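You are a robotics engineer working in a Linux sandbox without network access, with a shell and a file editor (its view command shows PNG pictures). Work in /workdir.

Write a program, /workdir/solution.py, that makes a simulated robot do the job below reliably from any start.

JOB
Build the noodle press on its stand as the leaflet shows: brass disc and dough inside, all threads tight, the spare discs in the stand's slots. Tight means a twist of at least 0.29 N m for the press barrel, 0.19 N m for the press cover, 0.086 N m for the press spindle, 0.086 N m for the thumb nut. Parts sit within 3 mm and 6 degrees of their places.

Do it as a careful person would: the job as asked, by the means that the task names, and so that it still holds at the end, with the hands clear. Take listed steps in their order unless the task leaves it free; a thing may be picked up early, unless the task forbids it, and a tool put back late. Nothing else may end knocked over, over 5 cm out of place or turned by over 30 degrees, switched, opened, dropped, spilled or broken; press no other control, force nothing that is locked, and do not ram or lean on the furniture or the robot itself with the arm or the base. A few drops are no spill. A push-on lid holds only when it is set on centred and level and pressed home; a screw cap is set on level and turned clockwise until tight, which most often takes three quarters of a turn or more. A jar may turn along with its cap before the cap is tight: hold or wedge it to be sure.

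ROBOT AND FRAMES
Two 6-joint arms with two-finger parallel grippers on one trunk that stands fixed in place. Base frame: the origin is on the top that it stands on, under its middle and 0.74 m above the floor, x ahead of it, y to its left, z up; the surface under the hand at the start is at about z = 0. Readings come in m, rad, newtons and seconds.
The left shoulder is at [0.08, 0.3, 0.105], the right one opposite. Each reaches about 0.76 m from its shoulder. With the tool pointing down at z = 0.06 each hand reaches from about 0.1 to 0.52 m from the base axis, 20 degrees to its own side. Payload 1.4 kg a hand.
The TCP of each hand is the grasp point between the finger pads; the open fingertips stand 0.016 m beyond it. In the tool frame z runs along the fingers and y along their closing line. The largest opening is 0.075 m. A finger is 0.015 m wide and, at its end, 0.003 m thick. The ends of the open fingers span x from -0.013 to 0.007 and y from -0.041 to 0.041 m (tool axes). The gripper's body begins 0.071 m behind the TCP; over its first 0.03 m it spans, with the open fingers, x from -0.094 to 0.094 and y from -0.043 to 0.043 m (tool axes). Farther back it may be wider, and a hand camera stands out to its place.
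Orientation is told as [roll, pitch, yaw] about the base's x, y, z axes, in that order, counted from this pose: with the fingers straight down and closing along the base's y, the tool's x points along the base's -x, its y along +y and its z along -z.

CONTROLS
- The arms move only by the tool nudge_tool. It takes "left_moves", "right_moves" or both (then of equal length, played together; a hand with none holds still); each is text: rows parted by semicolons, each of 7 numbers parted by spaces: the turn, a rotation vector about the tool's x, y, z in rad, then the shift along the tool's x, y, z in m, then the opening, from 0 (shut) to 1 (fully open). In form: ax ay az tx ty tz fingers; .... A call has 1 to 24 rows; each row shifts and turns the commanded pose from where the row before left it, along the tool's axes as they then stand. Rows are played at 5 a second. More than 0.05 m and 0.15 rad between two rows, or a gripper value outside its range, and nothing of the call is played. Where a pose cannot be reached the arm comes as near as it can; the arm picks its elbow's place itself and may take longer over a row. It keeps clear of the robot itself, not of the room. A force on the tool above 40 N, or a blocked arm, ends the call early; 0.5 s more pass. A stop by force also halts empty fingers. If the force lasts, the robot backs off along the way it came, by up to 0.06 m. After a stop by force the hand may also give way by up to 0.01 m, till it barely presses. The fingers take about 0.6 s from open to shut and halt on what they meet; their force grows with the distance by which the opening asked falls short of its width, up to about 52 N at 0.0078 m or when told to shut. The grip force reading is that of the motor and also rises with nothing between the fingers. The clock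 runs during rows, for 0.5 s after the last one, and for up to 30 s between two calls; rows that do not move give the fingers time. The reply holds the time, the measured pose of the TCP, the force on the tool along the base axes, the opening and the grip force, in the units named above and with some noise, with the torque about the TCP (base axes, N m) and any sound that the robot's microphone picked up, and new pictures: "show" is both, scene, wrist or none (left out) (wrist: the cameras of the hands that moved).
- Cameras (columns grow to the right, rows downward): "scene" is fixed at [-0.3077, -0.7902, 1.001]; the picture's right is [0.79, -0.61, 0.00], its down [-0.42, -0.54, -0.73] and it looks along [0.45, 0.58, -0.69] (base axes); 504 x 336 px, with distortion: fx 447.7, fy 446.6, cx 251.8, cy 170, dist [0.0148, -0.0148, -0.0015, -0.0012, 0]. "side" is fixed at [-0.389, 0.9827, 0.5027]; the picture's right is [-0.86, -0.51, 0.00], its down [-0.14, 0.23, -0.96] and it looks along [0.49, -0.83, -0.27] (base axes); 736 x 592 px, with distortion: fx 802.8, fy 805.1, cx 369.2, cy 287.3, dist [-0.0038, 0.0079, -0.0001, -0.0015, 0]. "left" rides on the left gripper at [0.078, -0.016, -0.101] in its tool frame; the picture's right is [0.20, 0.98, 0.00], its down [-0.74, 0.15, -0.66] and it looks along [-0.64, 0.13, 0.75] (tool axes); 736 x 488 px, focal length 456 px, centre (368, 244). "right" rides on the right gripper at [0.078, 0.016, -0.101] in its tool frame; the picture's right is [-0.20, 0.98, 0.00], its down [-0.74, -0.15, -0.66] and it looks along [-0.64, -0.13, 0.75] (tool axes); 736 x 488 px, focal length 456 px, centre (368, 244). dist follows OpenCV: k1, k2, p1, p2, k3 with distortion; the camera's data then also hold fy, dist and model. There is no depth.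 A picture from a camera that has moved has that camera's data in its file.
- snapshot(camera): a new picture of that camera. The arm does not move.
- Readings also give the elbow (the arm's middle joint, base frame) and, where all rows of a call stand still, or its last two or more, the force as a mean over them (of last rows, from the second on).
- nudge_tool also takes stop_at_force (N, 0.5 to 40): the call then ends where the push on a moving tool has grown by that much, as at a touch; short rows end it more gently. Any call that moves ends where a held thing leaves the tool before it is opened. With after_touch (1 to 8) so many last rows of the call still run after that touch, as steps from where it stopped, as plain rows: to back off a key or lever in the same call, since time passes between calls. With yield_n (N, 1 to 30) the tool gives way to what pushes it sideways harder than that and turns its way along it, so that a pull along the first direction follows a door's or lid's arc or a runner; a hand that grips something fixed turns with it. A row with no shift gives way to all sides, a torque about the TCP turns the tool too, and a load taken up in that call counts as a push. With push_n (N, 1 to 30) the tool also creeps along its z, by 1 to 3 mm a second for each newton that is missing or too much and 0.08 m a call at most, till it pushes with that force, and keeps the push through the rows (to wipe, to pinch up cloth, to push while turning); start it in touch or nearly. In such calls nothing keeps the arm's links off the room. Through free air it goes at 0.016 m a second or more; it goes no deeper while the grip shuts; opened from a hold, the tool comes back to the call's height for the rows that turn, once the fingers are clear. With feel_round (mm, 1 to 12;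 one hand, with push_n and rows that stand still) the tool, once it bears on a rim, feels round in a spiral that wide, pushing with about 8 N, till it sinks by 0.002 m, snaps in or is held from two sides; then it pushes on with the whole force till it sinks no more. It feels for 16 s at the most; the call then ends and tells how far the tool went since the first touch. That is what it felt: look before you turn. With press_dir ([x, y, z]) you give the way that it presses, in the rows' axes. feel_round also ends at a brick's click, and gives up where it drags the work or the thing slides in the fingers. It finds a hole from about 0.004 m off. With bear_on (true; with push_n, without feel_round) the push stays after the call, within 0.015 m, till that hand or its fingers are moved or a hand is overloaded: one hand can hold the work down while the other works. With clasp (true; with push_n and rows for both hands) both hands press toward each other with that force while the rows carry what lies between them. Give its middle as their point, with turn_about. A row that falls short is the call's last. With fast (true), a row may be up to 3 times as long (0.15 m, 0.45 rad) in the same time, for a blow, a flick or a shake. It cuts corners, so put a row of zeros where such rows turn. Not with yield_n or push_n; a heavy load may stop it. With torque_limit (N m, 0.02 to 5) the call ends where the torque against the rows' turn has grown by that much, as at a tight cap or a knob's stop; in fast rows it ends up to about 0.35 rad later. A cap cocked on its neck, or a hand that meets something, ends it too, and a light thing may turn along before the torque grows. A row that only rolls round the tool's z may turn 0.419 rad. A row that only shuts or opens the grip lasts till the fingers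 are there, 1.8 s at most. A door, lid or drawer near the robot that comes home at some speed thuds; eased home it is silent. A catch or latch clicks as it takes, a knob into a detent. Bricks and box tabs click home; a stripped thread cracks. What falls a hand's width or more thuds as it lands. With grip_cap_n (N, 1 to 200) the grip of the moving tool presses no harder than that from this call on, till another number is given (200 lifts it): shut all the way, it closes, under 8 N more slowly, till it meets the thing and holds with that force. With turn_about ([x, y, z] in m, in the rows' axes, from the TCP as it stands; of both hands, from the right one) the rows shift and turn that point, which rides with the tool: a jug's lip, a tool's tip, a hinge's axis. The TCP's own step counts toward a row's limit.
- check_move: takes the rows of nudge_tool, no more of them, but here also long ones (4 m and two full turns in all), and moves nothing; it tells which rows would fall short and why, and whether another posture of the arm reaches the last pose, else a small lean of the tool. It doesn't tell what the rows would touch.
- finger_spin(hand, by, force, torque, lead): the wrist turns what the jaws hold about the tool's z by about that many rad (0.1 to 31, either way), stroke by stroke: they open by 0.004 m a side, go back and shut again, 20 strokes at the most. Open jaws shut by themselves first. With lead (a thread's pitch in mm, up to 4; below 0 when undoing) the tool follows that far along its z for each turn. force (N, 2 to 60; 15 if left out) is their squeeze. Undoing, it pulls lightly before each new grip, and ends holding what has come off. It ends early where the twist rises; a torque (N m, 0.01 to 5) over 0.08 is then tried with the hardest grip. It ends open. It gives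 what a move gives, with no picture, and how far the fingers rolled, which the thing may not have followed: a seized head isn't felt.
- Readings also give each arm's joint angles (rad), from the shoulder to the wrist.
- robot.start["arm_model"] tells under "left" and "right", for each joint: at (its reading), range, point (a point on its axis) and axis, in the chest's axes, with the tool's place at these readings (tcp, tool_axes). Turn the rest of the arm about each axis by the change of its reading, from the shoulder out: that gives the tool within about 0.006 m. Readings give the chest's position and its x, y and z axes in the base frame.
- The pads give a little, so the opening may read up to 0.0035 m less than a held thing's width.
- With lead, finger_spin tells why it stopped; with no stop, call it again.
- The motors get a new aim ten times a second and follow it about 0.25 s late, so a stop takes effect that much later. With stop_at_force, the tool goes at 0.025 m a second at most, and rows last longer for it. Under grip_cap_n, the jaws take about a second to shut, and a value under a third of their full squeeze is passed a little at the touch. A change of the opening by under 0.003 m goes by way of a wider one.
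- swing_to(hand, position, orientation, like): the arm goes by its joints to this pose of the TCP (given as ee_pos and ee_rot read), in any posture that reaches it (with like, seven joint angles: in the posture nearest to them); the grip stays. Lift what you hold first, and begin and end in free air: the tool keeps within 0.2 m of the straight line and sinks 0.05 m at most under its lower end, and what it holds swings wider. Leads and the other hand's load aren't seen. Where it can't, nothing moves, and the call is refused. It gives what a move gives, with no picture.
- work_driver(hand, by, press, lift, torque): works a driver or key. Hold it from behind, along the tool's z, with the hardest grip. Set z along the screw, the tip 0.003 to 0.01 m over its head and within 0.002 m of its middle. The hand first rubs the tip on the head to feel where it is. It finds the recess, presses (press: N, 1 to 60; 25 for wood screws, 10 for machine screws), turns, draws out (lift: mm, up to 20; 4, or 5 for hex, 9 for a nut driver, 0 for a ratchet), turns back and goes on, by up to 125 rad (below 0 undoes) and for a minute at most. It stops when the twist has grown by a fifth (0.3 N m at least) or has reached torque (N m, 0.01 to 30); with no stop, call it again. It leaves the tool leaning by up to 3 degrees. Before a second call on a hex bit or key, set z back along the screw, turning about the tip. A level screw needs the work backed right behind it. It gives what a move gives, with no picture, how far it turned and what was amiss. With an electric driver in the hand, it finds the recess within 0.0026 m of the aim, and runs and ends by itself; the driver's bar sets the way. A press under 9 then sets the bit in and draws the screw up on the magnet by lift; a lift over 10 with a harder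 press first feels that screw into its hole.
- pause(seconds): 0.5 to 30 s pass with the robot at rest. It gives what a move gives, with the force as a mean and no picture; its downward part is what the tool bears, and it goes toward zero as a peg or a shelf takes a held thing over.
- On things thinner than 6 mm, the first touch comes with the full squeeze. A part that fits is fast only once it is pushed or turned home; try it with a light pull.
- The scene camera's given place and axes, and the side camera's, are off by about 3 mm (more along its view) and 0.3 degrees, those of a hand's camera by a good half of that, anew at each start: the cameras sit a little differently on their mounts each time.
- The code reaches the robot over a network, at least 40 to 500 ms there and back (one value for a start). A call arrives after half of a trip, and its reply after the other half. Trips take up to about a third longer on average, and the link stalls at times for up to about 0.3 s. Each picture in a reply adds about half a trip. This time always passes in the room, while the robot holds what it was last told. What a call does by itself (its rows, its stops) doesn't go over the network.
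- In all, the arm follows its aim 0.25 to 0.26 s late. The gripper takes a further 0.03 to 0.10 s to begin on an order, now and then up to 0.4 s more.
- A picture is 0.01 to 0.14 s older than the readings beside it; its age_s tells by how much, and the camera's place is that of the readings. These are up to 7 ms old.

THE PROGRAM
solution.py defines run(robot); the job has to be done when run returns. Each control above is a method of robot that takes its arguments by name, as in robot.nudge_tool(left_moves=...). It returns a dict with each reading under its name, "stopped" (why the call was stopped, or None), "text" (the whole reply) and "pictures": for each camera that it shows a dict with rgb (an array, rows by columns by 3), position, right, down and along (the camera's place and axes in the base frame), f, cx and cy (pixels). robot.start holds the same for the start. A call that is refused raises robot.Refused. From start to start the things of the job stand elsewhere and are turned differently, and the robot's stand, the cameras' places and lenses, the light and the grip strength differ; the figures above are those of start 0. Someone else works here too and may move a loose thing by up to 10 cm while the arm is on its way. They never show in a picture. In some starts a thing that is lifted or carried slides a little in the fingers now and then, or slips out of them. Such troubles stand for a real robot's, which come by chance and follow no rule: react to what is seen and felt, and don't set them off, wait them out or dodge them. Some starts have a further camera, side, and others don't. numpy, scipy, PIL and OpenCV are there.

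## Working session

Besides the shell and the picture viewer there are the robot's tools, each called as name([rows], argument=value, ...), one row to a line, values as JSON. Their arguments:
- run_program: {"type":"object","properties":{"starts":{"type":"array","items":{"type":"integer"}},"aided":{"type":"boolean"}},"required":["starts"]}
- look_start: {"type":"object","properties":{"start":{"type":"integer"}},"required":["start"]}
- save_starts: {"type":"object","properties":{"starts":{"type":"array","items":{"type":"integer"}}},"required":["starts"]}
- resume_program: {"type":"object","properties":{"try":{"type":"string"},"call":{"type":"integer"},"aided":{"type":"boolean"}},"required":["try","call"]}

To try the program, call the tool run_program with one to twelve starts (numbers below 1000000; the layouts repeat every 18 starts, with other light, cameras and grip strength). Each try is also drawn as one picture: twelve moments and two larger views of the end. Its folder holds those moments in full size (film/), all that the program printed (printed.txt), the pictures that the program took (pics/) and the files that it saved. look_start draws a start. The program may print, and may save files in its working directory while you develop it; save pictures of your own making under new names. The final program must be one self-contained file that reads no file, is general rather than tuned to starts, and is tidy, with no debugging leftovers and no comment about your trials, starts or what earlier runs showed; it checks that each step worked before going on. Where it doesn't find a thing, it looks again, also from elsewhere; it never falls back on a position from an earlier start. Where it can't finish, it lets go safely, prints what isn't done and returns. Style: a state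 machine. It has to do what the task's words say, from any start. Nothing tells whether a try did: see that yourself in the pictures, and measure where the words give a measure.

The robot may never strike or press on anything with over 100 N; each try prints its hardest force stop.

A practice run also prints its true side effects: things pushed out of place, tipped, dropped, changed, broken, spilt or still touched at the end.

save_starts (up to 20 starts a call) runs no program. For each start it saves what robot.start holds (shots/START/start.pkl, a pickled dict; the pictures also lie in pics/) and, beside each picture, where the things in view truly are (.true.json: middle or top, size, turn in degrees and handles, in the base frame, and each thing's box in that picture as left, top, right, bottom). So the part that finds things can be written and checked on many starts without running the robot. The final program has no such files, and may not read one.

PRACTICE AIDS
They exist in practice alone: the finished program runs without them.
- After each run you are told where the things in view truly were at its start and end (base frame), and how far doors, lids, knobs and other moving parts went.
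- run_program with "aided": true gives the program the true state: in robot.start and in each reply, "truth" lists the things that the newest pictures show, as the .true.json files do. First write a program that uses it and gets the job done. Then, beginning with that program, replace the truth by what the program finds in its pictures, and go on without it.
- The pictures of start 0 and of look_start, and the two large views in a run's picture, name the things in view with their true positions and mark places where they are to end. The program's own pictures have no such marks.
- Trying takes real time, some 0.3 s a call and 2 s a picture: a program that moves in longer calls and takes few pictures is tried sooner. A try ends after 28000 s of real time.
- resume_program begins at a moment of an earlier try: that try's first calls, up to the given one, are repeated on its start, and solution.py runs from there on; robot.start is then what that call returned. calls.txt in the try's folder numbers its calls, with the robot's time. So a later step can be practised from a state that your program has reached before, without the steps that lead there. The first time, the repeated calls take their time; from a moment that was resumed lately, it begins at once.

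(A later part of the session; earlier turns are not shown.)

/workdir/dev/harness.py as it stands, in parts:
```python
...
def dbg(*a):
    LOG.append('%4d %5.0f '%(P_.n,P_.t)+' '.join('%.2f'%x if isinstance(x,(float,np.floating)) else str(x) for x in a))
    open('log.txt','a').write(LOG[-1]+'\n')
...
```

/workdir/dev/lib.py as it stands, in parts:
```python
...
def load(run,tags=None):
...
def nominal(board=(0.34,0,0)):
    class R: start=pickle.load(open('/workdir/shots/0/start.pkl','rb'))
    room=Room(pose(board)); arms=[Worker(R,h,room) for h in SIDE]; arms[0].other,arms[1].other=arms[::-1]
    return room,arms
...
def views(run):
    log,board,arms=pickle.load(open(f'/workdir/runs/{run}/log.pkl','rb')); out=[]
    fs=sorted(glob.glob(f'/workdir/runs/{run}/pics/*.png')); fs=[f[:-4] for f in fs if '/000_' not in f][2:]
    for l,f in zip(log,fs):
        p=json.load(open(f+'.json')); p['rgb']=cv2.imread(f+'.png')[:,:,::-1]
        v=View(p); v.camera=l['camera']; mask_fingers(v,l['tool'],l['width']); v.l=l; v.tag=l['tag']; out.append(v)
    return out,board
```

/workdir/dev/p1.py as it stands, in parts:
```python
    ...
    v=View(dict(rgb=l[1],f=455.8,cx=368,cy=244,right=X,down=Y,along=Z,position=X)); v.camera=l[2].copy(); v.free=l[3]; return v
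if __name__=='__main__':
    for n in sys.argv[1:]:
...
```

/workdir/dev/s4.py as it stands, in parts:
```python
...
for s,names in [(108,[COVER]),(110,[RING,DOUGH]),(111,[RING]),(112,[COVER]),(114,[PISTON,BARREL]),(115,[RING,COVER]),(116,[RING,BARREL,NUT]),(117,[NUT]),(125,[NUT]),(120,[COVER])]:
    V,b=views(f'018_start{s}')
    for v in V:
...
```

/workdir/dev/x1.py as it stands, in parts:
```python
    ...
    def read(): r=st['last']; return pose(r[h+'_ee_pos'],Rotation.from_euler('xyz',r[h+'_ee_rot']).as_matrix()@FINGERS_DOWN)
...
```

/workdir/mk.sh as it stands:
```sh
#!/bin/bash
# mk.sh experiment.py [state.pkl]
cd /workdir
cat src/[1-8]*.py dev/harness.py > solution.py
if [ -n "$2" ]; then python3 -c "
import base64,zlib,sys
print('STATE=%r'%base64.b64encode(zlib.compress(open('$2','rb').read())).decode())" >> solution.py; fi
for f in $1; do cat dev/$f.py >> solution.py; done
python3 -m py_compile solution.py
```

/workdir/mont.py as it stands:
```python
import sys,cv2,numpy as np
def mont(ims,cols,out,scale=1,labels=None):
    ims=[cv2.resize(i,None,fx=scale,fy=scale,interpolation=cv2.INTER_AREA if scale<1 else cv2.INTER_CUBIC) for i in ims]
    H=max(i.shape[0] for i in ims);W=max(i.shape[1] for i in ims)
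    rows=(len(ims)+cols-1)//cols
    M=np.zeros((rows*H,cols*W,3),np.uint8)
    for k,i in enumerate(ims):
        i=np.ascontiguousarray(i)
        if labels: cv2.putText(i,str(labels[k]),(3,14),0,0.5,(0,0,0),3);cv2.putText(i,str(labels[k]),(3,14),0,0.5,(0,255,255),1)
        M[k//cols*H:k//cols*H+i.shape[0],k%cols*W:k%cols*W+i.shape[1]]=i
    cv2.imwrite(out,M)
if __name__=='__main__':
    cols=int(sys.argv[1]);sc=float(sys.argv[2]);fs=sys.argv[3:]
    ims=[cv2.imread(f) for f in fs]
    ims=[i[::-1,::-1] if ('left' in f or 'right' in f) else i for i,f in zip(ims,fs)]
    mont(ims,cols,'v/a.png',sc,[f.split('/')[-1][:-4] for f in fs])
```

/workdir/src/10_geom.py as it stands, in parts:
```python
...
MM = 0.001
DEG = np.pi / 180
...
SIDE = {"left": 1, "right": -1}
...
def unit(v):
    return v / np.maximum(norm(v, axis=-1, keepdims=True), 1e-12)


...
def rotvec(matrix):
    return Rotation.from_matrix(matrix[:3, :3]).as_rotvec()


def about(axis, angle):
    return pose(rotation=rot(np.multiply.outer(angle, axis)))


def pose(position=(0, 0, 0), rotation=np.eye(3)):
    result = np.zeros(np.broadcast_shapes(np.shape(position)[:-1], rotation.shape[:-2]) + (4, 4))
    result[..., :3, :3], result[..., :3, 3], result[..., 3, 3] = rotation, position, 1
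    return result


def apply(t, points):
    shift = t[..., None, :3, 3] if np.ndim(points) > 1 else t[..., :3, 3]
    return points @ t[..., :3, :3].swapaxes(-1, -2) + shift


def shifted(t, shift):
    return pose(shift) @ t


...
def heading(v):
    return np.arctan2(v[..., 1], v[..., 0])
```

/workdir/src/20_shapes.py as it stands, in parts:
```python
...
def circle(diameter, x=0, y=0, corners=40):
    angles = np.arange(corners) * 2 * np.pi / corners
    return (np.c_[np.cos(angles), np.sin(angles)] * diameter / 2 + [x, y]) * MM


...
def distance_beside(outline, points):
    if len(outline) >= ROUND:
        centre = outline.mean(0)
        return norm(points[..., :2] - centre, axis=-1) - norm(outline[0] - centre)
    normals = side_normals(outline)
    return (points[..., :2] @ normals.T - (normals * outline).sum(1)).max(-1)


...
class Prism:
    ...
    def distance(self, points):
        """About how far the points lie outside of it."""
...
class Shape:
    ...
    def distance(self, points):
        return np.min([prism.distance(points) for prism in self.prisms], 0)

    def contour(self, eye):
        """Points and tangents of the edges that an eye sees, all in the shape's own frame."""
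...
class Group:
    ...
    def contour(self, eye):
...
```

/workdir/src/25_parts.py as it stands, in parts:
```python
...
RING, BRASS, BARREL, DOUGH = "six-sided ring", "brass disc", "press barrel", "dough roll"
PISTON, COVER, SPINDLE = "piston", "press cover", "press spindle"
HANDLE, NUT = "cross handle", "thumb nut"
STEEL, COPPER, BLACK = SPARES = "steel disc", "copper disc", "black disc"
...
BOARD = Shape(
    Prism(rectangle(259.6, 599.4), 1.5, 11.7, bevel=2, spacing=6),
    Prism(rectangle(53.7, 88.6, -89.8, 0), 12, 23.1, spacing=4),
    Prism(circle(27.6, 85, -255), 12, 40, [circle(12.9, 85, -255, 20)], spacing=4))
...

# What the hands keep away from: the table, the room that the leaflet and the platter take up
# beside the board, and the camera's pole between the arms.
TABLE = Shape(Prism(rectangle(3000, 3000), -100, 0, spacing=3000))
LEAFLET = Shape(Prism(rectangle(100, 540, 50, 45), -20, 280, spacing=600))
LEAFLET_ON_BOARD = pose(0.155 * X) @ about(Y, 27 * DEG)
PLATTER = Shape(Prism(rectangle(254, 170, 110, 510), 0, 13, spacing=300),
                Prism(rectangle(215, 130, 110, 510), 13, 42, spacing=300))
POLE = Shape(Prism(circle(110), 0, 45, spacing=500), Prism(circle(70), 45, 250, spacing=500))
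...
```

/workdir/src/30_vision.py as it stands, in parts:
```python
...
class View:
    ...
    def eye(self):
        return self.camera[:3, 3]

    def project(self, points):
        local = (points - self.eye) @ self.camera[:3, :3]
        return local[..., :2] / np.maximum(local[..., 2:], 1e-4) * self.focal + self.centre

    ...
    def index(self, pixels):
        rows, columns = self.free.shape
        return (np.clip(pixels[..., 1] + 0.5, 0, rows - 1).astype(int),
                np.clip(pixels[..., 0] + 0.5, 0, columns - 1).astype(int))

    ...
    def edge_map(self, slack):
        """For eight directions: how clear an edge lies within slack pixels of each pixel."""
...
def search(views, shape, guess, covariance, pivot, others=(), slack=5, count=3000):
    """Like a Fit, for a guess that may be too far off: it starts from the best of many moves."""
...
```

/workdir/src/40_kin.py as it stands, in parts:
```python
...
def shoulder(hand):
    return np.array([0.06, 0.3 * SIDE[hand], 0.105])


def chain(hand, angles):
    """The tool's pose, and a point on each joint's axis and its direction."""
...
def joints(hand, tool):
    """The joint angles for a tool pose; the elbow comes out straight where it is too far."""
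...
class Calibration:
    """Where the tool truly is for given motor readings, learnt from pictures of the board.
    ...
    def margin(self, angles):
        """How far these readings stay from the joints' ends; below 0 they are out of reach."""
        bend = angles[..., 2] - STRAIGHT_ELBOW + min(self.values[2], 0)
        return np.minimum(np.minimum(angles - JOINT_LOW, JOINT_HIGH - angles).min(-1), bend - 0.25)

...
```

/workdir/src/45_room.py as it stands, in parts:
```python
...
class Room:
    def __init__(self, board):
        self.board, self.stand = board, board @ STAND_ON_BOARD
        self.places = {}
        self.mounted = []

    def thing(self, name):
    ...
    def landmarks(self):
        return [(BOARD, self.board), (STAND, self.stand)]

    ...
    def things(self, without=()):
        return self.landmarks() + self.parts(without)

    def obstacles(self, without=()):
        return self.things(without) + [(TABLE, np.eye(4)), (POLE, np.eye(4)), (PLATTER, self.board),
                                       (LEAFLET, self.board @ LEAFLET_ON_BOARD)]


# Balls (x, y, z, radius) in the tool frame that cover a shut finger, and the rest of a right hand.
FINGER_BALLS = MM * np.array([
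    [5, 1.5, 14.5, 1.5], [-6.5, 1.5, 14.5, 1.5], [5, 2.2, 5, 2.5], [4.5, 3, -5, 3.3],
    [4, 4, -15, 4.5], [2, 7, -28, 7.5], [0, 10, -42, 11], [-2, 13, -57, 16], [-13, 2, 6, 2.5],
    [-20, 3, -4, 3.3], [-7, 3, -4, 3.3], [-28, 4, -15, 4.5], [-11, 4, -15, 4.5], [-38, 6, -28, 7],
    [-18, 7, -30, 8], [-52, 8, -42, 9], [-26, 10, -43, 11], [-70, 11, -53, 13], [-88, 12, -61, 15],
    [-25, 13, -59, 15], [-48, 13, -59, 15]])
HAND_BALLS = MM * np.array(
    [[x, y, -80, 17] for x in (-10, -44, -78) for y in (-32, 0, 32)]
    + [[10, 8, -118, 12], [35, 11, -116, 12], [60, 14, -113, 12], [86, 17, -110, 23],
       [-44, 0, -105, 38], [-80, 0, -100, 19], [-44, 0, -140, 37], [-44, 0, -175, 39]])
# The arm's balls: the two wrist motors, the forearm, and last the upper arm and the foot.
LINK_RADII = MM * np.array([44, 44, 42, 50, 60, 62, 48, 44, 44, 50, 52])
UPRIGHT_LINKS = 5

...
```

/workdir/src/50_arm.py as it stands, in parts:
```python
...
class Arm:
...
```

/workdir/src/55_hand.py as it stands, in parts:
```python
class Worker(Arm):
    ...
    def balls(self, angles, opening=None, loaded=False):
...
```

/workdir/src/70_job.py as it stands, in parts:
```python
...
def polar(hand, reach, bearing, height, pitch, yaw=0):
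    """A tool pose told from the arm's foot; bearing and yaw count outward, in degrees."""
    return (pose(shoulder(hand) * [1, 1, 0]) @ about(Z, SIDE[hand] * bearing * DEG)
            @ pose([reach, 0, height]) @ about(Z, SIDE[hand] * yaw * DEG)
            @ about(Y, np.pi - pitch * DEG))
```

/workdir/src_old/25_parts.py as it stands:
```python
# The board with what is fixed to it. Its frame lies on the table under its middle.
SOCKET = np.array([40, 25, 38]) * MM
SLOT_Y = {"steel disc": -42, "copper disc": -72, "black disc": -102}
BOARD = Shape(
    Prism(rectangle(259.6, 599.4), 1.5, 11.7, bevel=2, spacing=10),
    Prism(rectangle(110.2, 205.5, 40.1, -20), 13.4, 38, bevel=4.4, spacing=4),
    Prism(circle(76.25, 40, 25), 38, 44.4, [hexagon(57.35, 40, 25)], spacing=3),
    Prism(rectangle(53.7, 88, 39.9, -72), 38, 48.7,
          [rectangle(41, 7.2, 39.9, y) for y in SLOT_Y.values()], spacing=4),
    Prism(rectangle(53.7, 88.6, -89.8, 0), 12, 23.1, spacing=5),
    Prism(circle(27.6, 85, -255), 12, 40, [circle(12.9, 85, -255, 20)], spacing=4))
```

View /workdir/v/a.png

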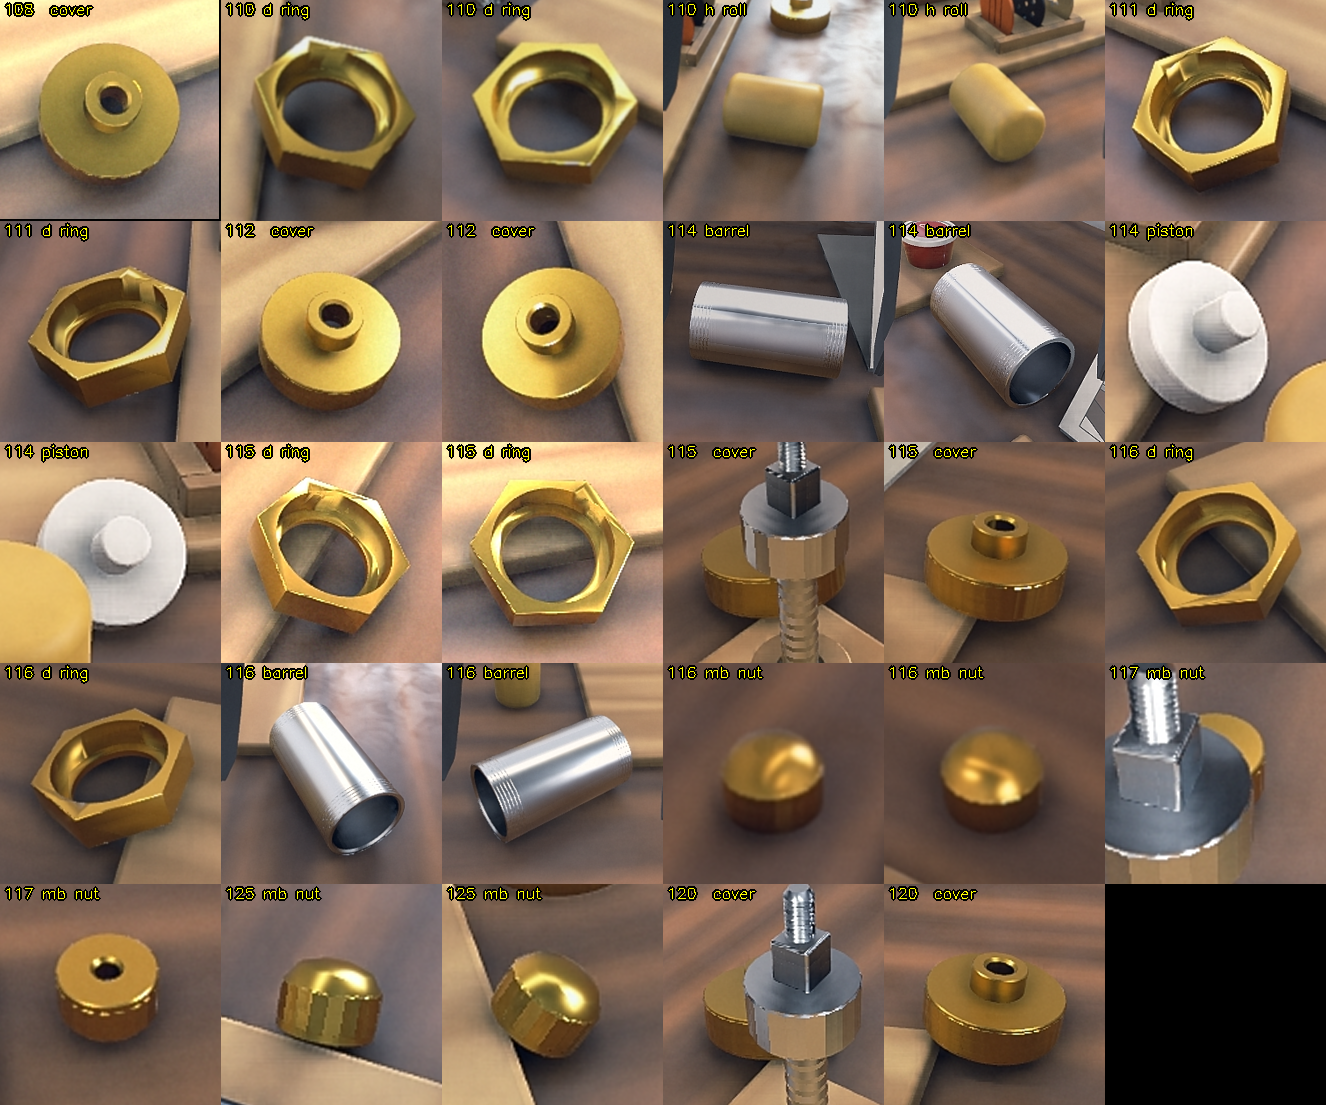

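```bash
cd /workdir && cat > dev/x7.py <<'EOF'
def main(robot):
    arms={h:Arm(robot,h) for h in SIDE}; rng=np.random.default_rng(int(abs(robot.start['left_ee_pos'][0])*1e5+robot.start['pictures']['scene']['f'])); out=[]; cal=Calibration('right'); t0=time.time()
    def rows(h,tools):
        c=arms[h].command; r=[]
        for t in tools: s=inv(c)@t; c=t; r.append(' '.join('%.6f'%x for x in(*rotvec(s),*s[:3,3],op)))
        return ';'.join(r)
    while time.time()-t0<300:
        op=rng.choice([0,1.])
        if len(out)%2:
            L=polar('left',0.3,20,0.2,25); b,z,p,y,ro=rng.uniform(-75,40),rng.uniform(0.0,0.13),rng.uniform(-50,30),rng.uniform(-115,115),rng.normal(0,12)
            R=np.array([polar('right',r,b,z,p,y)@about(X,ro*DEG) for r in np.linspace(0.26,0.05,24)])
        else:
            L=polar('left',rng.uniform(.2,.42),rng.uniform(-60,50),rng.uniform(.1,.3),rng.uniform(0,60),rng.normal(0,40))
            q=joints('left',L)
            if cal.margin(q)<0.05: continue
            _,pts,_=chain('left',q); pts=np.vstack([pts[0]*[1,1,0],pts[0]*[1,1,0.2],pts[1:5],L[:3,3],L[:3,3]]); u=rng.uniform(0,len(pts)-1); tgt=pts[int(u)]+(u%1)*(pts[int(u)+1]-pts[int(u)])
            tgt[2]=max(tgt[2]-rng.uniform(0,.15),0.01); a=rng.uniform(-110,10)*DEG; d=np.array([np.cos(a),np.sin(a),0]); p,y=rng.uniform(0,60),rng.normal(0,35)
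            R=np.array([pose(tgt+d*k)@about(Z,heading(tgt+d*k-shoulder('right'))+y*DEG)@about(Y,np.pi-p*DEG) for k in np.linspace(0.26,0.03,24)])
        ok=cal.margin(joints('right',R))>0.03; n=24 if ok.all() else ok.argmin()
        if n<12: continue
        R=R[:n]
        try: x=robot.r.check_move(left_moves=rows('left',[L]*n),right_moves=rows('right',R))['text']
        except robot.Refused as e: x='REF '+str(e)
        out.append((L,R,op,x))
    pickle.dump(out,open('guard.pkl','wb')); dbg(len(out))
EOF
./mk.sh x7
```

```text
(no output)
```

run_program(starts=[0,1], aided=true)

```text
start 0: the program ran to its end; ended at 84 s after 898 calls; force stops 0; side effects: none; picture: runs/019_start0/film.png
truly, at the start (base frame, m): six-sided ring middle [0.361, 0.138, 0.02], turned 96.0 degrees; brass disc middle [0.3, 0.065, 0.021], turned -90.0 degrees; steel disc middle [0.201, -0.13, 0.035], turned 180.0 degrees; copper disc middle [0.201, -0.07, 0.035], turned 180.0 degrees; black disc middle [0.201, -0.1, 0.035], turned 180.0 degrees; dough roll middle [0.164, -0.029, 0.04], turned 9.0 degrees; piston middle [0.335, 0.242, 0.012], turned -42.0 degrees; cross handle middle [0.245, -0.355, 0.025], turned 0.0 degrees; press barrel middle [0.232, 0.253, 0.043], turned 74.0 degrees; press cover middle [0.147, -0.206, 0.021], turned -12.0 degrees; press spindle middle [0.375, -0.355, 0.064], turned -90.0 degrees; thumb nut middle [0.206, -0.308, 0.022], turned 70.0 degrees; egg pakoda middle [0.394, 0.371, 0.025], turned -60.0 degrees; red chutney pot middle [0.478, 0.371, 0.026], turned -90.0 degrees; egg pakoda middle [0.318, 0.371, 0.025], turned 160.0 degrees; platter middle [0.4, 0.41, 0.006], turned -90.0 degrees
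truly, at the end (base frame, m): six-sided ring middle [0.361, 0.138, 0.02], turned 96.0 degrees; brass disc middle [0.3, 0.065, 0.021], turned -90.0 degrees; steel disc middle [0.201, -0.13, 0.035], turned 180.0 degrees; copper disc middle [0.201, -0.07, 0.035], turned 180.0 degrees; black disc middle [0.201, -0.1, 0.035], turned 180.0 degrees; dough roll middle [0.164, -0.029, 0.04], turned 9.0 degrees; piston middle [0.335, 0.242, 0.012], turned -42.0 degrees; cross handle middle [0.245, -0.355, 0.025], turned 0.0 degrees; press barrel middle [0.232, 0.253, 0.043], turned 74.0 degrees; press cover middle [0.147, -0.206, 0.021], turned -12.0 degrees; press spindle middle [0.375, -0.355, 0.064], turned -90.0 degrees; thumb nut middle [0.206, -0.308, 0.022], turned 70.0 degrees; egg pakoda middle [0.394, 0.371, 0.025], turned -60.0 degrees; red chutney pot middle [0.478, 0.371, 0.026], turned -90.0 degrees; egg pakoda middle [0.318, 0.371, 0.025], turned 160.0 degrees; platter middle [0.4, 0.41, 0.006], turned -90.0 degrees
   0     0 898
   0     0 real 300.08 cpu 6.10

start 1: the program ran to its end; ended at 87 s after 913 calls; force stops 0; side effects: none; picture: runs/019_start1/film.png
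truly, at the start (base frame, m): six-sided ring middle [0.268, 0.303, 0.02], turned -175.0 degrees; brass disc middle [0.35, 0.215, 0.021], turned -90.0 degrees; steel disc middle [0.251, 0.02, 0.035], turned -180.0 degrees; copper disc middle [0.251, 0.08, 0.035], turned 180.0 degrees; black disc middle [0.251, 0.05, 0.035], turned 180.0 degrees; dough roll middle [0.422, 0.393, 0.028], turned -56.0 degrees; piston middle [0.154, 0.2, 0.012], turned -20.0 degrees; cross handle middle [0.295, -0.205, 0.025], turned 0.0 degrees; press barrel middle [0.287, 0.378, 0.043], turned -86.0 degrees; press cover middle [0.153, -0.073, 0.013], turned 166.0 degrees; press spindle middle [0.425, -0.205, 0.064], turned -90.0 degrees; thumb nut middle [0.273, -0.043, 0.022], turned 153.0 degrees; egg pakoda middle [0.368, 0.521, 0.025], turned 160.0 degrees; egg pakoda middle [0.444, 0.521, 0.025], turned -60.0 degrees; bamboo parts board middle [0.34, 0.05, 0.02], turned -90.0 degrees; red chutney pot middle [0.528, 0.521, 0.026], turned -90.0 degrees
truly, at the end (base frame, m): six-sided ring middle [0.268, 0.303, 0.02], turned -175.0 degrees; brass disc middle [0.35, 0.215, 0.021], turned -90.0 degrees; steel disc middle [0.251, 0.02, 0.035], turned -180.0 degrees; copper disc middle [0.251, 0.08, 0.035], turned 180.0 degrees; black disc middle [0.251, 0.05, 0.035], turned 180.0 degrees; dough roll middle [0.422, 0.393, 0.028], turned -56.0 degrees; piston middle [0.154, 0.2, 0.012], turned -20.0 degrees; cross handle middle [0.295, -0.205, 0.025], turned 0.0 degrees; press barrel middle [0.287, 0.378, 0.043], turned -86.0 degrees; press cover middle [0.153, -0.073, 0.013], turned 166.0 degrees; press spindle middle [0.425, -0.205, 0.064], turned -90.0 degrees; thumb nut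 middle [0.273, -0.043, 0.022], turned 153.0 degrees; egg pakoda middle [0.368, 0.521, 0.025], turned 160.0 degrees; egg pakoda middle [0.444, 0.521, 0.025], turned -60.0 degrees; bamboo parts board middle [0.34, 0.05, 0.02], turned -90.0 degrees; red chutney pot middle [0.528, 0.521, 0.026], turned -90.0 degrees
   0     0 913
   0     0 real 300.78 cpu 6.12
```

```bash
cd /workdir && python3 -c "
import pickle
o=pickle.load(open('runs/019_start0/guard.pkl','rb'))
for L,R,op,x in o[:5]: print(len(R),x[:520],'...',x[-150:],'\n')
"
```

```text
24 every row is in reach ... every row is in reach 

24 right hand would fall short: row 16, 17, 18, 19, 20, 21, 22, 23, 24 (row 16: the arm would meet the robot's body; short by 0.008 m and 0.0 rad; no clear posture reaches the last pose from here) ... , 19, 20, 21, 22, 23, 24 (row 16: the arm would meet the robot's body; short by 0.008 m and 0.0 rad; no clear posture reaches the last pose from here) 

24 right hand would fall short: row 13, 14, 15, 16, 17, 18, 19, 20, 21, 22, 23, 24 (row 13: the arm would meet the robot's body; short by 0.006 m and 0.017 rad; no clear posture reaches the last pose from here) ... 19, 20, 21, 22, 23, 24 (row 13: the arm would meet the robot's body; short by 0.006 m and 0.017 rad; no clear posture reaches the last pose from here) 

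23 right hand would fall short: row 18, 19, 20, 21, 22, 23 (row 18: the arm would meet the robot's body; short by 0.005 m and 0.0 rad; no clear posture reaches the last pose from here) ... w 18, 19, 20, 21, 22, 23 (row 18: the arm would meet the robot's body; short by 0.005 m and 0.0 rad; no clear posture reaches the last pose from here) 

24 right hand would fall short: row 1, 2, 3, 4, 5, 6, 7, 8, 9, 10, 11, 12, 13, 14, 15, 16, 17, 18, 19, 20, 21, 22, 23, 24 (row 1: the arm would meet the robot's body; short by 0.027 m and 0.105 rad; no clear posture reaches the last pose from here) ...  19, 20, 21, 22, 23, 24 (row 1: the arm would meet the robot's body; short by 0.027 m and 0.105 rad; no clear posture reaches the last pose from here) 
```

```bash
cd /workdir && cat > dev/s5.py <<'EOF'
from lib import *
import re,collections
room,arms=nominal(); l,r=arms
D=[]
for s in (0,1):
    for L,R,op,x in pickle.load(open(f'/workdir/runs/019_start{s}/guard.pkl','rb')):
        m=re.search(r'right hand would.*?\(row (\d+): ([^;]*)',x); n=int(m[1]) if m else 99; why=m[2] if m else x[:20]
        if 'left hand' in x: why='L '+why
        D.append((L,R,op,n,why))
print(collections.Counter((d[4],d[3]==1) for d in D))
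rows=[]
for L,R,op,n,why in D:
    if n==1 or why[0] in 'LR' or ('meet' not in why and n<99): continue
    q=joints('right',R); k=min(n-1,len(R)-1); c,rad=r.balls(q[k],op*.075); oc,orad=l.balls(joints('left',L),op*.075)
    g=norm(c[:-5,None]-oc[None],axis=-1)-rad[:-5,None]-orad; i,j=np.unravel_index(g.argmin(),g.shape)
    s=norm(c[:-11,None]-c[None,-5:],axis=-1)-rad[:-11,None]-rad[-5:]; a,b=np.unravel_index(s.argmin(),s.shape)
    p=POLE.distance(c[:-5])-rad[:-5]
    rows.append((why,g.min(),i,j,s.min(),a,b,p.min(),p.argmin(),op))
def part(i): return 'finger' if i<42 else 'rail' if i<51 else 'cam' if i<55 else 'body' if i<59 else 'link%d'%(i-59)
def tab(d):
    for k,v in sorted(d.items()): print('  ',k,len(v),np.percentile(v,[0,10,50,90,100])*1e3)
d=collections.defaultdict(list)
for w,g,i,j,s,a,b,p,pi,op in rows:
    if 'other' in w: d['other',part(i),part(j)].append(g)
    elif 'body' in w:
        m=min(g,s,p); d[('body',)+(('pole',part(pi)) if m==p else ('self',part(a),b) if m==s else ('oth',part(i),part(j)))].append(m)
tab({k:v for k,v in d.items() if len(v)>3})
pickle.dump(D,open('guard.pkl','wb'))
EOF
cd dev && python3 s5.py
```

```text
Counter({("the arm would meet the robot's body", False): 1024, ('the arm would meet the other arm', False): 312, ("the arm would meet the robot's body", True): 207, ('every row is in reac', False): 149, ('L the arm would meet the other arm', True): 83, ('the arm would meet the other arm', True): 19, ("L the arm would meet the robot's body", True): 5, ('L the arm would meet the other arm', False): 4, ('joint 4 at its end (1 is at the shoulder)', True): 3, ('joint 6 at its end (1 is at the shoulder)', True): 2, ('L left hand would fall', False): 2, ("L the arm would meet the robot's body", False): 1})
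   ('body', 'oth', 'finger', 'link10') 5 [10.98 19.82 42.38 45.39 47.3 ]
   ('body', 'oth', 'finger', 'link9') 65 [-13.85  -6.4   10.26  28.93  41.69]
   ('body', 'oth', 'link0', 'cam') 5 [-11.76  -8.97   3.36  20.54  26.26]
   ('body', 'oth', 'link0', 'link7') 4 [-4.68 -2.75  5.44 15.47 18.18]
   ('body', 'oth', 'link0', 'link8') 11 [-9.25  3.37  5.97 18.81 25.89]
   ('body', 'oth', 'rail', 'link9') 11 [ 3.14  6.55 18.62 27.84 31.33]
   ('body', 'pole', 'cam') 27 [-41.98 -19.73   2.92  18.86  29.98]
   ('body', 'pole', 'link0') 27 [-46.7  -34.35  -4.12  28.93  45.09]
   ('body', 'pole', 'link1') 5 [-43.16 -24.59   5.6   18.66  26.19]
   ('body', 'pole', 'link2') 16 [-17.73  -3.57  21.3   34.57  43.34]
   ('body', 'pole', 'link3') 26 [-17.84  -4.28  14.39  29.37  46.34]
   ('body', 'pole', 'link4') 14 [-16.75 -11.74  11.67  20.85  21.54]
   ('body', 'self', 'body', np.int64(3)) 7 [-16.9  -16.4    7.67  28.5   31.25]
   ('body', 'self', 'cam', np.int64(1)) 31 [-20.05 -15.81  -9.7   11.53  20.58]
   ('body', 'self', 'cam', np.int64(2)) 134 [-22.88 -18.87 -11.75   0.55  43.04]
   ('body', 'self', 'cam', np.int64(3)) 119 [-20.99 -16.88 -10.79  -2.03  33.46]
   ('body', 'self', 'finger', np.int64(3)) 308 [-25.14 -12.14  -6.36  21.41  33.17]
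   ('body', 'self', 'finger', np.int64(4)) 16 [-25.52 -21.1  -13.8   15.37  22.11]
   ('body', 'self', 'rail', np.int64(3)) 183 [-18.71  -4.62  10.53  22.98  40.97]
   ('other', 'body', 'finger') 10 [-43.04 -26.8  -18.8   -0.11  18.19]
   ('other', 'finger', 'body') 7 [-30.82 -29.94 -10.49  -2.42   5.84]
   ('other', 'finger', 'finger') 9 [-20.85 -20.   -13.15  -3.4    1.65]
   ('other', 'finger', 'link0') 21 [-31.51 -21.98 -12.87  -0.14  11.32]
   ('other', 'finger', 'link1') 5 [-5.62 -5.25 -3.16 14.41 20.41]
   ('other', 'finger', 'link4') 5 [-31.87 -27.07 -17.37  -2.75   6.54]
   ('other', 'finger', 'link5') 7 [-20.99 -20.49  -7.32   6.9    9.96]
   ('other', 'finger', 'link7') 6 [-22.32 -20.6  -13.29  -9.82  -8.65]
   ('other', 'finger', 'link8') 10 [-28.08 -20.54 -13.11  -3.41   6.51]
   ('other', 'finger', 'link9') 24 [-23.18  -9.6   -4.34   2.24  11.45]
   ('other', 'finger', 'rail') 8 [-21.13 -19.63 -15.06 -11.05  -8.45]
   ('other', 'link0', 'cam') 14 [-24.91 -20.19 -14.94  -9.41  -4.96]
   ('other', 'link0', 'finger') 30 [-22.68 -20.82 -13.58  -1.83  17.3 ]
   ('other', 'link0', 'link0') 21 [-25.35 -23.04 -18.97  -7.78  -2.59]
   ('other', 'link0', 'link4') 6 [-41.06 -38.24  -6.9   11.46  12.46]
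   ('other', 'link0', 'link6') 5 [-18.71 -16.77 -13.39   2.06   3.79]
   ('other', 'link0', 'link7') 12 [-25.14 -21.79 -16.6   -7.06   2.52]
   ('other', 'link0', 'link8') 12 [-20.72 -18.67 -10.12  -7.92  10.82]
   ('other', 'link0', 'rail') 17 [-24.83 -18.26   5.54  18.86  23.06]
   ('other', 'link1', 'finger') 5 [-4.62 -2.89  1.76 14.77 21.58]
   ('other', 'link1', 'link0') 6 [-10.98  -7.25  -1.73   1.53   1.55]
   ('other', 'rail', 'finger') 15 [-29.43 -23.49 -12.65   0.58   9.72]
   ('other', 'rail', 'link9') 12 [ 1.84  2.91 15.95 23.98 25.17]
   ('other', 'rail', 'rail') 6 [-26.36 -25.5  -21.6   -8.19   3.8 ]
```

```bash
cd /workdir && cat > dev/s6.py <<'EOF'
from lib import *
room,arms=nominal(); l,r=arms
D=pickle.load(open('guard.pkl','rb')); out=[]
for L,R,op,n,why in D:
    if n==1 or 'body' not in why or why[0]=='L': continue
    q=joints('right',R); k=n-1; c,rad=r.balls(q[k],op*.075); oc,orad=l.balls(joints('left',L),op*.075)
    g=(norm(c[:-5,None]-oc[None],axis=-1)-rad[:-5,None]-orad).min()
    s=(norm(c[:-11,None]-c[None,-5:],axis=-1)-rad[:-11,None]-rad[-5:]).min(); p=(POLE.distance(c[:-5])-rad[:-5]).min()
    low=(c[:-5,2]-rad[:-5]); out.append([min(g,s,p),g,s,p,low.min(),*c[low.argmin(),:2],*R[k][:3,3],np.arccos(-R[k][2,2])/DEG/1e3,q[k,5]/DEG/1e3,op/1e3])
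o=np.array(out)*1e3; b=o[o[:,0]>8]; print(len(o),len(b)); print(np.histogram(b[:,4],[-100,-10,0,5,10,20,40,80,300]))
print(b[b[:,4]>8][::7].astype(int))
EOF
cd dev && python3 s6.py
```

```text
1024 314
(array([52, 88,  4, 14, 22, 37, 70, 27]), array([-100,  -10,    0,    5,   10,   20,   40,   80,  300]))
[[   9  341    9  132   42   90 -200   91 -200   59   28   -8    0]
 [  13  427   13  171   27  163 -346  162 -349   44   13  -93    0]
 [  22  432   22  167   66  169 -317  171 -321   82    3  -46    0]
 [  14  302   14   16   47   87 -191  103 -155   65    5   68    1]
 [  24  442   24  171   62  133 -225  133 -225   80   23  -26    0]
 [  22  470   22  225   44  157 -277  162 -276   60   24   69    0]
 [  22  473   22  226   63  143 -344  143 -346   80   23   42    0]
 [  24  344   24  104   93  113 -208  112 -209  110   21  -78    0]
 [  23  312   23   47   21  163 -211  182 -184   48   26   59    1]
 [  10  398   10  138   47  167 -221  163 -218   63   10  -62    0]
 [  26   26  237   45   25  148  240  121  211   41   39   45    1]
 [  12  453   12  164   62  141 -212  135 -214   78   15  -24    0]
 [   9  368    9  112   62  174 -347  174 -344   79   18  -51    0]
 [  16  477   16  219   45  164 -327  160 -331   62    6   43    0]
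 [  14  325   14   98   22  159 -226  160 -228   39   13   56    0]
 [  26  301   55   26   42  116 -173  117 -171   59   24 -105    0]
 [  14  432   14  185   33  152 -345  155 -342   50   16  -64    0]
 [  17  381   17  173   72  161 -270  161 -273   89   15   29    0]
 [  29  317   39   29   10  104 -144  105 -147   27   11  -94    0]
 [  11  385   11  171   87  154 -277  153 -280  104   13   28    0]
 [  29  303   29   54   66  112 -212  109 -207   82   19   83    0]
 [  11  404   11  156   36  190 -302  216 -328   58   35  -62    1]
 [  18  421   18  147   90  161 -277  162 -277  107   18  -61    0]]
```

```bash
cd /workdir && cat > dev/s7.py <<'EOF'
from lib import *
room,arms=nominal(); l,r=arms
D=pickle.load(open('guard.pkl','rb'))
im=np.full((700,1300,3),255,np.uint8)
def dot(x,y,c,o=(0,0),s=1): cv2.circle(im,(int(o[0]+x),int(o[1]-y)),s,c,-1)
for bad in (0,1):
  for L,R,op,n,why in D:
    if n==1 or why[0] in 'LR' or ('body' not in why and bad): continue
    q=joints('right',R); ks=[n-1] if bad else range(min(n-1,len(R)))
    C,rad=r.balls(q[list(ks)],op*.075)
    for c in C:
        low=(c[:-5,2]-rad[:-5]); i=low.argmin()
        if low[i]<0.001: dot(-c[i,1]*1e3,c[i,0]*1e3,(0,0,255) if bad else (0,180,0),(450,600),1+bad)
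for h in SIDE: cv2.circle(im,(450+300*SIDE[h],540),50,(0,0,0))
cv2.imwrite('../v/a.png',im[200:,:1000])
EOF
cd dev && python3 s7.py
```

```text
(no output)
```

View /workdir/v/a.png

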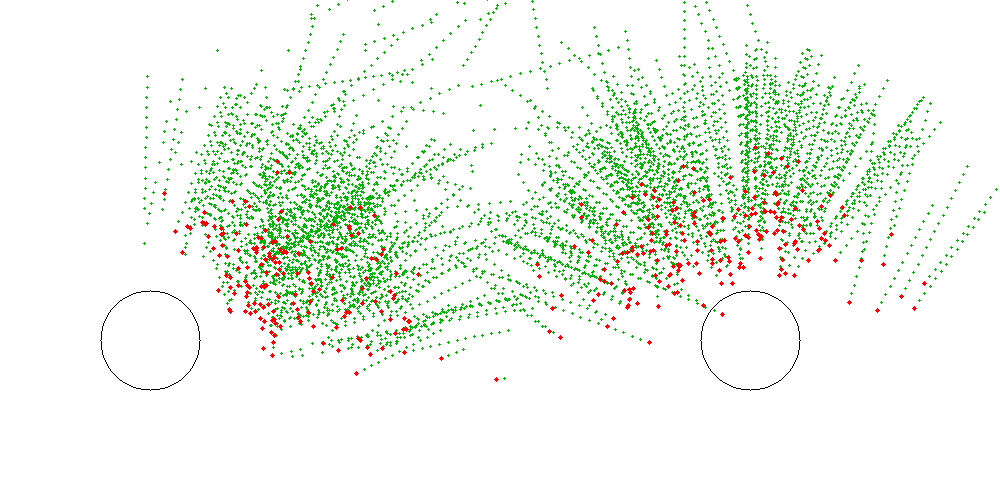

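```bash
cd /workdir && cat > dev/s8.py <<'EOF'
from lib import *
from scipy.optimize import least_squares
D=pickle.load(open('guard.pkl','rb')); L0=polar('left',0.3,20,0.2,25)
S=[(R[n-2],R[n-1],op) for L,R,op,n,why in D if n>1 and 'body' in why and np.allclose(L,L0) and R[n-1][1,3]<-0.17]
T=np.array([(a+b)/2 for a,b,o in S]); op=np.array([o for *_,o in S]); q=joints('right',T); _,pts,ax=chain('right',q); print(len(T))
def seg(c,a,b):
    d=(b-a)[:,None]; t=np.clip(((c-a[:,None])*d).sum(-1)/(d*d).sum(-1),0,1); return norm(c-a[:,None]-t[...,None]*d,axis=-1)
def gaps(x):
    H=x[4:].reshape(-1,4); c=apply(T,H[:,:3]); f=pts[0]*[1,1,0]
    return np.stack([seg(c,f+x[0]*Z,f+x[1]*Z)-0.05-H[:,3],seg(c,pts[1]+(pts[2]-pts[1])*x[3]/0.264,pts[2])-x[2]-H[:,3]],-1)
rng=np.random.default_rng(0)
for N in (2,3,4,5):
    best=None
    for it in range(14):
        H=np.array([[0,0,0,.02],[-.05,0,-.07,.06],[.08,.016,-.11,.015],[-.04,0,-.14,.04],[-.02,0,-.03,.03]])[:N]+rng.normal(0,.012,(N,4))
        x0=np.r_[0.03,0.105,0.045,0,H.ravel()]
        o=least_squares(lambda x:np.r_[gaps(x).min((1,2)),(x-x0)*.01],x0,loss='soft_l1',f_scale=.004)
        if best is None or o.cost<best.cost: best=o
    g=gaps(best.x); e=g.min((1,2))*1e3; print(N,e.std(),np.percentile(e,[0,2,50,98,100]),e[op>0].mean(),e[op==0].mean(),best.x[:4]*1e3,np.bincount(g.reshape(len(g),-1).argmin(1))); print(best.x[4:].reshape(-1,4)*1e3)
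EOF
cd dev && timeout 500 python3 s8.py
```

```text
778
2 1.4652076167720842 [-2.69 -1.87 -0.17  4.59  9.89] 0.1517524072202542 0.020883331160793727 [-13.46  -8.62  78.08 249.46] [  0 247   2 529]
[[ -27.52    3.15 -239.89  151.5 ]
 [ -43.77    0.1  -235.49  166.86]]
3 1.5188019836226645 [-2.6  -1.74 -0.17  4.61 13.45] 0.14560066141936467 0.047339180526446464 [ 30.64  30.64 158.99 250.18] [  9   0   0 521   0 248]
[[ -72.96    3.15  -51.62   79.05]
 [ -43.84    0.1  -235.76   86.39]
 [ -28.55    2.92 -239.96   71.94]]
4 1.4222694386215005 [-2.66 -1.76 -0.18  4.49  9.81] 0.14903209723844071 0.01120346195499031 [ 29.19  29.08 170.   250.21] [  5   1   0 545   0 227]
[[ -62.85   31.32  -92.7    58.84]
 [ -43.77    0.1  -235.9    75.37]
 [ -26.65    2.91 -240.1    59.12]
 [ -29.87   -1.22 -144.2    30.06]]
5 1.4245957663858133 [-2.71 -1.78 -0.16  4.39  9.66] 0.15026129256836168 0.008863571064346305 [  8.55 -22.12 160.62 251.15] [  0   0   0 630   0 141   0   0   6   1]
[[ -20.84   17.7   -86.14   57.25]
 [ -43.67    0.11 -236.4    85.27]
 [ -13.31    5.81 -242.89   55.29]
 [ -17.94   37.58 -234.04   20.77]
 [ -80.99    9.71  -85.59   83.94]]
```

```bash
cd /workdir && python3 - <<'EOF'
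s=open('dev/s8.py').read()
s=s.replace("o=least_squares(lambda x:np.r_[gaps(x).min((1,2)),(x-x0)*.01],x0,","o=least_squares(lambda x:np.r_[gaps(x).min((1,2)),(x-x0)*.03],x0,bounds=(x0-.06,x0+.06),").replace("(2,3,4,5)","(3,4,5)").replace("range(14)","range(10)")
open('dev/s8.py','w').write(s)
EOF
cd dev && timeout 500 python3 s8.py
```

```text
778
3 8.344100567936964 [-44.79 -16.41   0.09  20.99  38.26] 0.5396492534341888 -0.22703549979952087 [34.76 95.34 94.48 60.  ] [  5  47   0 490   0 236]
[[ -31.17   -0.03    8.94   43.45]
 [ -34.53    1.01 -115.2    47.64]
 [  76.51   20.2  -155.11  -17.69]]
4 8.340329164460922 [-44.8  -16.51   0.11  20.97  38.26] 0.5328019266864851 -0.22992185791328226 [42.85 66.36 85.68 60.  ] [  5  47   0 488   0 236   0   2]
[[ -31.57    0.2    -2.72   48.64]
 [ -34.58    1.   -114.95   56.45]
 [  76.48   20.19 -155.12   -8.87]
 [ -40.66    6.88 -149.29   40.52]]
5 8.248066138212705 [-44.51 -16.52   0.12  20.91  36.75] 0.4994278700263909 -0.27010686234350445 [20.25 45.   69.05 60.  ] [  6  21   1 459   0 236   0  18   3  34]
[[   7.93   41.43  -17.09   11.4 ]
 [ -34.68    0.89 -114.56   72.93]
 [  76.45   20.09 -154.57    7.7 ]
 [ -11.91   60.98 -157.01    6.89]
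 [ -33.78  -10.5   -52.33   53.41]]
```

```bash
cd /workdir && cat > dev/s9.py <<'EOF'
from lib import *
from scipy.optimize import least_squares
D=pickle.load(open('guard.pkl','rb')); L0=polar('left',0.3,20,0.2,25)
S=[(R[n-2],R[n-1],op) for L,R,op,n,why in D if n>1 and 'body' in why and np.allclose(L,L0) and R[n-1][1,3]<-0.2]
T=np.array([(a+b)/2 for a,b,o in S]); op=np.array([o for *_,o in S]); q=joints('right',T); _,pts,ax=chain('right',q); print(len(T))
def seg(c,a,b):
    d=(b-a)[:,None]; t=np.clip(((c-a[:,None])*d).sum(-1)/(d*d).sum(-1),0,1); return norm(c-a[:,None]-t[...,None]*d,axis=-1)
u=unit(pts[2]-pts[1]); w=np.cross(ax[1],u); f=pts[0]*[1,1,0]
def gaps(x):
    H=x[8:].reshape(-1,4); c=apply(T,H[:,:3])
    return np.stack([seg(c,f+x[0]*Z+x[4]*X,f+x[1]*Z+x[5]*X)-0.05-H[:,3],seg(c,pts[1]+u*x[3]+w*x[6],pts[2]+w*x[7])-x[2]-H[:,3]],-1)
rng=np.random.default_rng(0)
H0=np.array([[-.035,0,-.115,.08],[.076,.02,-.155,.02],[0,0,0,.02],[-.04,0,-.04,.05],[-.035,0.06,-.08,.05],[-.035,-0.06,-.08,.05],[.08,.016,-.11,.015]])
best=None
for it in range(40):
    x0=np.r_[0.03,0.06,0.055,0.08,0,0,0,0,H0.ravel()] if best is None or it<8 else best.x.copy()
    x0=x0+rng.normal(0,.015,len(x0))*(rng.random(len(x0))<.4)
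    o=least_squares(lambda x:np.r_[gaps(x).min((1,2)),(x-x0)*.03],x0,bounds=(x0-.04,x0+.04),loss='soft_l1',f_scale=.004,max_nfev=40)
    if (best is None or o.cost<best.cost) and o.x[10::4].min()>-.18: best=o
g=gaps(best.x); e=g.min((1,2))*1e3; print(e.std(),np.percentile(e,[0,2,50,98,100]),best.x[:8]*1e3,np.bincount(g.reshape(len(g),-1).argmin(1))); print(best.x[8:].reshape(-1,4)*1e3)
EOF
cd dev && timeout 550 python3 s9.py
```

```text
707
1.4306357976670039 [-7.58 -3.68  0.08  2.45  4.99] [ 52.57 120.01   9.75 -39.75 -16.37  72.22 108.26 292.88] [  0  79   0  62   0   0   0 294   0  99   5   1   3 164]
[[ -61.45   -1.5  -171.25    2.52]
 [ -22.57    4.26 -179.69   -3.77]
 [ -48.34    3.55 -163.28  -14.23]
 [ -44.34    0.61 -172.23   -7.48]
 [ -37.52   14.94 -172.54    0.58]
 [ -27.75    8.11  -80.89   -8.97]
 [ -33.14  -13.08 -171.77    3.17]]
```

```bash
cd /workdir && python3 - <<'EOF'
s=open('src/45_room.py').read()
s=s.replace('''        self.places = {}
        self.mounted = []
''','''        self.places = {name: board @ place for name, place in LAID_OUT.items()}
        self.mounted = []
''')
s=s.replace('''    def obstacles(self, without=()):
        return self.things(without) + [(TABLE, np.eye(4)), (POLE, np.eye(4)), (PLATTER, self.board),
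                                       (LEAFLET, self.board @ LEAFLET_ON_BOARD)]
''','''    def obstacles(self, without=()):
        return self.things(without) + [(POLE, np.eye(4)), (PLATTER, self.board),
                                       (LEAFLET, self.board @ LEAFLET_ON_BOARD), (TABLE, np.eye(4))]

    def ground(self, points):
        """The height of the table, the board or the stand under each point."""
        heights = np.zeros(points.shape[:-1])
        for shape, place in self.landmarks():
            slab = shape.prisms[0]
            heights[distance_beside(slab.outline, apply(inv(place), points)) < 0] = (
                place[2, 3] + slab.high)
        return heights

    def resting(self, kind, attitude, spots):
        """The poses of a part in this attitude, set down with its middle over each spot."""
        places = pose(spots) @ attitude @ pose(-kind.middle)
        corners = apply(places, kind.corners)
        return shifted(places, (self.ground(corners) - corners[..., 2]).max(-1)[..., None] * Z)
''')
open('src/45_room.py','w').write(s)
s=open('src/25_parts.py').read()
s=s.replace('''
# What the hands keep away from''','''ON_EDGE = about(X, np.pi / 2) @ pose(-MM * Z)
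LAID_OUT = {BRASS: pose([0.01, 0.165, 0.02]), SPINDLE: pose([0.085, -0.255, 0.012]),
            HANDLE: pose([-0.045, -0.255, 0.02]),
            **{name: pose([-0.089, y, 0.035]) @ ON_EDGE
               for name, y in ((STEEL, -0.03), (BLACK, 0), (COPPER, 0.03))}}

# What the hands keep away from''')
open('src/25_parts.py','w').write(s)
EOF
cat > dev/t1.py <<'EOF'
from lib import *
import time
LOOSE=(RING,BARREL,DOUGH,PISTON,COVER,NUT)
G=np.stack(np.meshgrid(np.arange(0.05,0.62,0.005),np.arange(-0.62,0.62,0.005),[0.],indexing='ij'),-1)[:,:,0]
def hull(mask,v,pts,val=0):
    if ((pts-v.eye)@v.camera[:3,2]).min()>0.02: cv2.fillConvexPoly(mask,cv2.convexHull(np.round(v.project(pts)).astype(np.int32)),val)
def objectness(V,room):
    P=G+(room.ground(G)+0.01)[...,None]*Z; tot=np.zeros(G.shape[:2]); cnt=tot.copy()
    for v in V:
        known=np.ones_like(v.free)
        for sh,pl in room.things():
            for pr in sh.prisms:
                if pr is not BOARD.prisms[0]: hull(known,v,apply(pl,np.vstack([np.c_[pr.outline,np.full(len(pr.outline),z)] for z in(pr.low,pr.high)])))
        known=cv2.erode(known*v.free,np.ones((9,9),np.uint8))
        line=np.ones_like(known)
        for u in v.project(v.contour(BOARD,room.board)[0]):
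            if abs(u).max()<2000: cv2.circle(line,(int(u[0]),int(u[1])),8,0,-1)
        E=v.edge_map(1)[:,::2,::2]*(known*line)[::2,::2]; enc=[]
        for k in range(0,16,2):
            ker=np.zeros((51,51),np.uint8); cv2.line(ker,(25,25),(int(25+25*np.cos(k*np.pi/8)),int(25+25*np.sin(k*np.pi/8))),1)
            enc.append(cv2.dilate(E[[(k-1)%8,k%8,(k+1)%8]].max(0),ker))
        enc=np.sort(enc,0)[1:6].mean(0)/255
        r,c=v.index(v.project(P)); w=known[r,c]*np.clip((0.75-norm(P-v.eye,axis=-1))/0.3,0,1)
        tot+=enc[r//2,c//2]*w; cnt+=w
    return tot/(cnt+0.5)
if __name__=='__main__':
  ims=[]
  for s in (108,110,111,112,113,114,115,116,117,120,123,125):
    V,b=views(f'018_start{s}'); room=Room(b); t=time.time(); o=objectness([v for v in V if v.tag=='survey'],room)
    im=cv2.applyColorMap(np.clip(o*350,0,255).astype(np.uint8),cv2.COLORMAP_VIRIDIS); im=cv2.resize(im,None,fx=2,fy=2); vals=[]
    for n in LOOSE:
        c=np.array(V[-1].l['truth'][n]['centre']); i=(c-G[0,0])/0.005; cv2.circle(im,(int(i[1]*2+1),int(i[0]*2+1)),14,(0,0,255)); vals.append(o[int(i[0]+.5),int(i[1]+.5)])
    ims.append(im[::-1,::-1]); print(s,np.array(vals),'%.1f'%(time.time()-t))
  mont(ims,3,'../v/a.png')
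EOF
cd dev && python3 t1.py
```

```text
108 [0.85 0.41 0.37 0.79 0.7  0.72] 0.9
110 [0.64 0.32 0.62 0.77 0.8  0.76] 0.7
111 [0.8  0.35 0.3  0.73 0.78 0.37] 0.7
112 [0.79 0.31 0.44 0.79 0.71 0.74] 0.7
113 [0.76 0.42 0.45 0.73 0.64 0.75] 0.7
114 [0.69 0.46 0.43 0.75 0.74 0.75] 0.7
115 [0.72 0.45 0.5  0.82 0.33 0.54] 0.8
116 [0.63 0.42 0.56 0.79 0.69 0.71] 0.7
117 [0.59 0.28 0.55 0.77 0.75 0.74] 0.7
120 [0.71 0.45 0.54 0.79 0.53 0.71] 0.7
123 [0.76 0.22 0.58 0.83 0.69 0.69] 0.7
125 [0.72 0.42 0.44 0.8  0.74 0.67] 0.7
```

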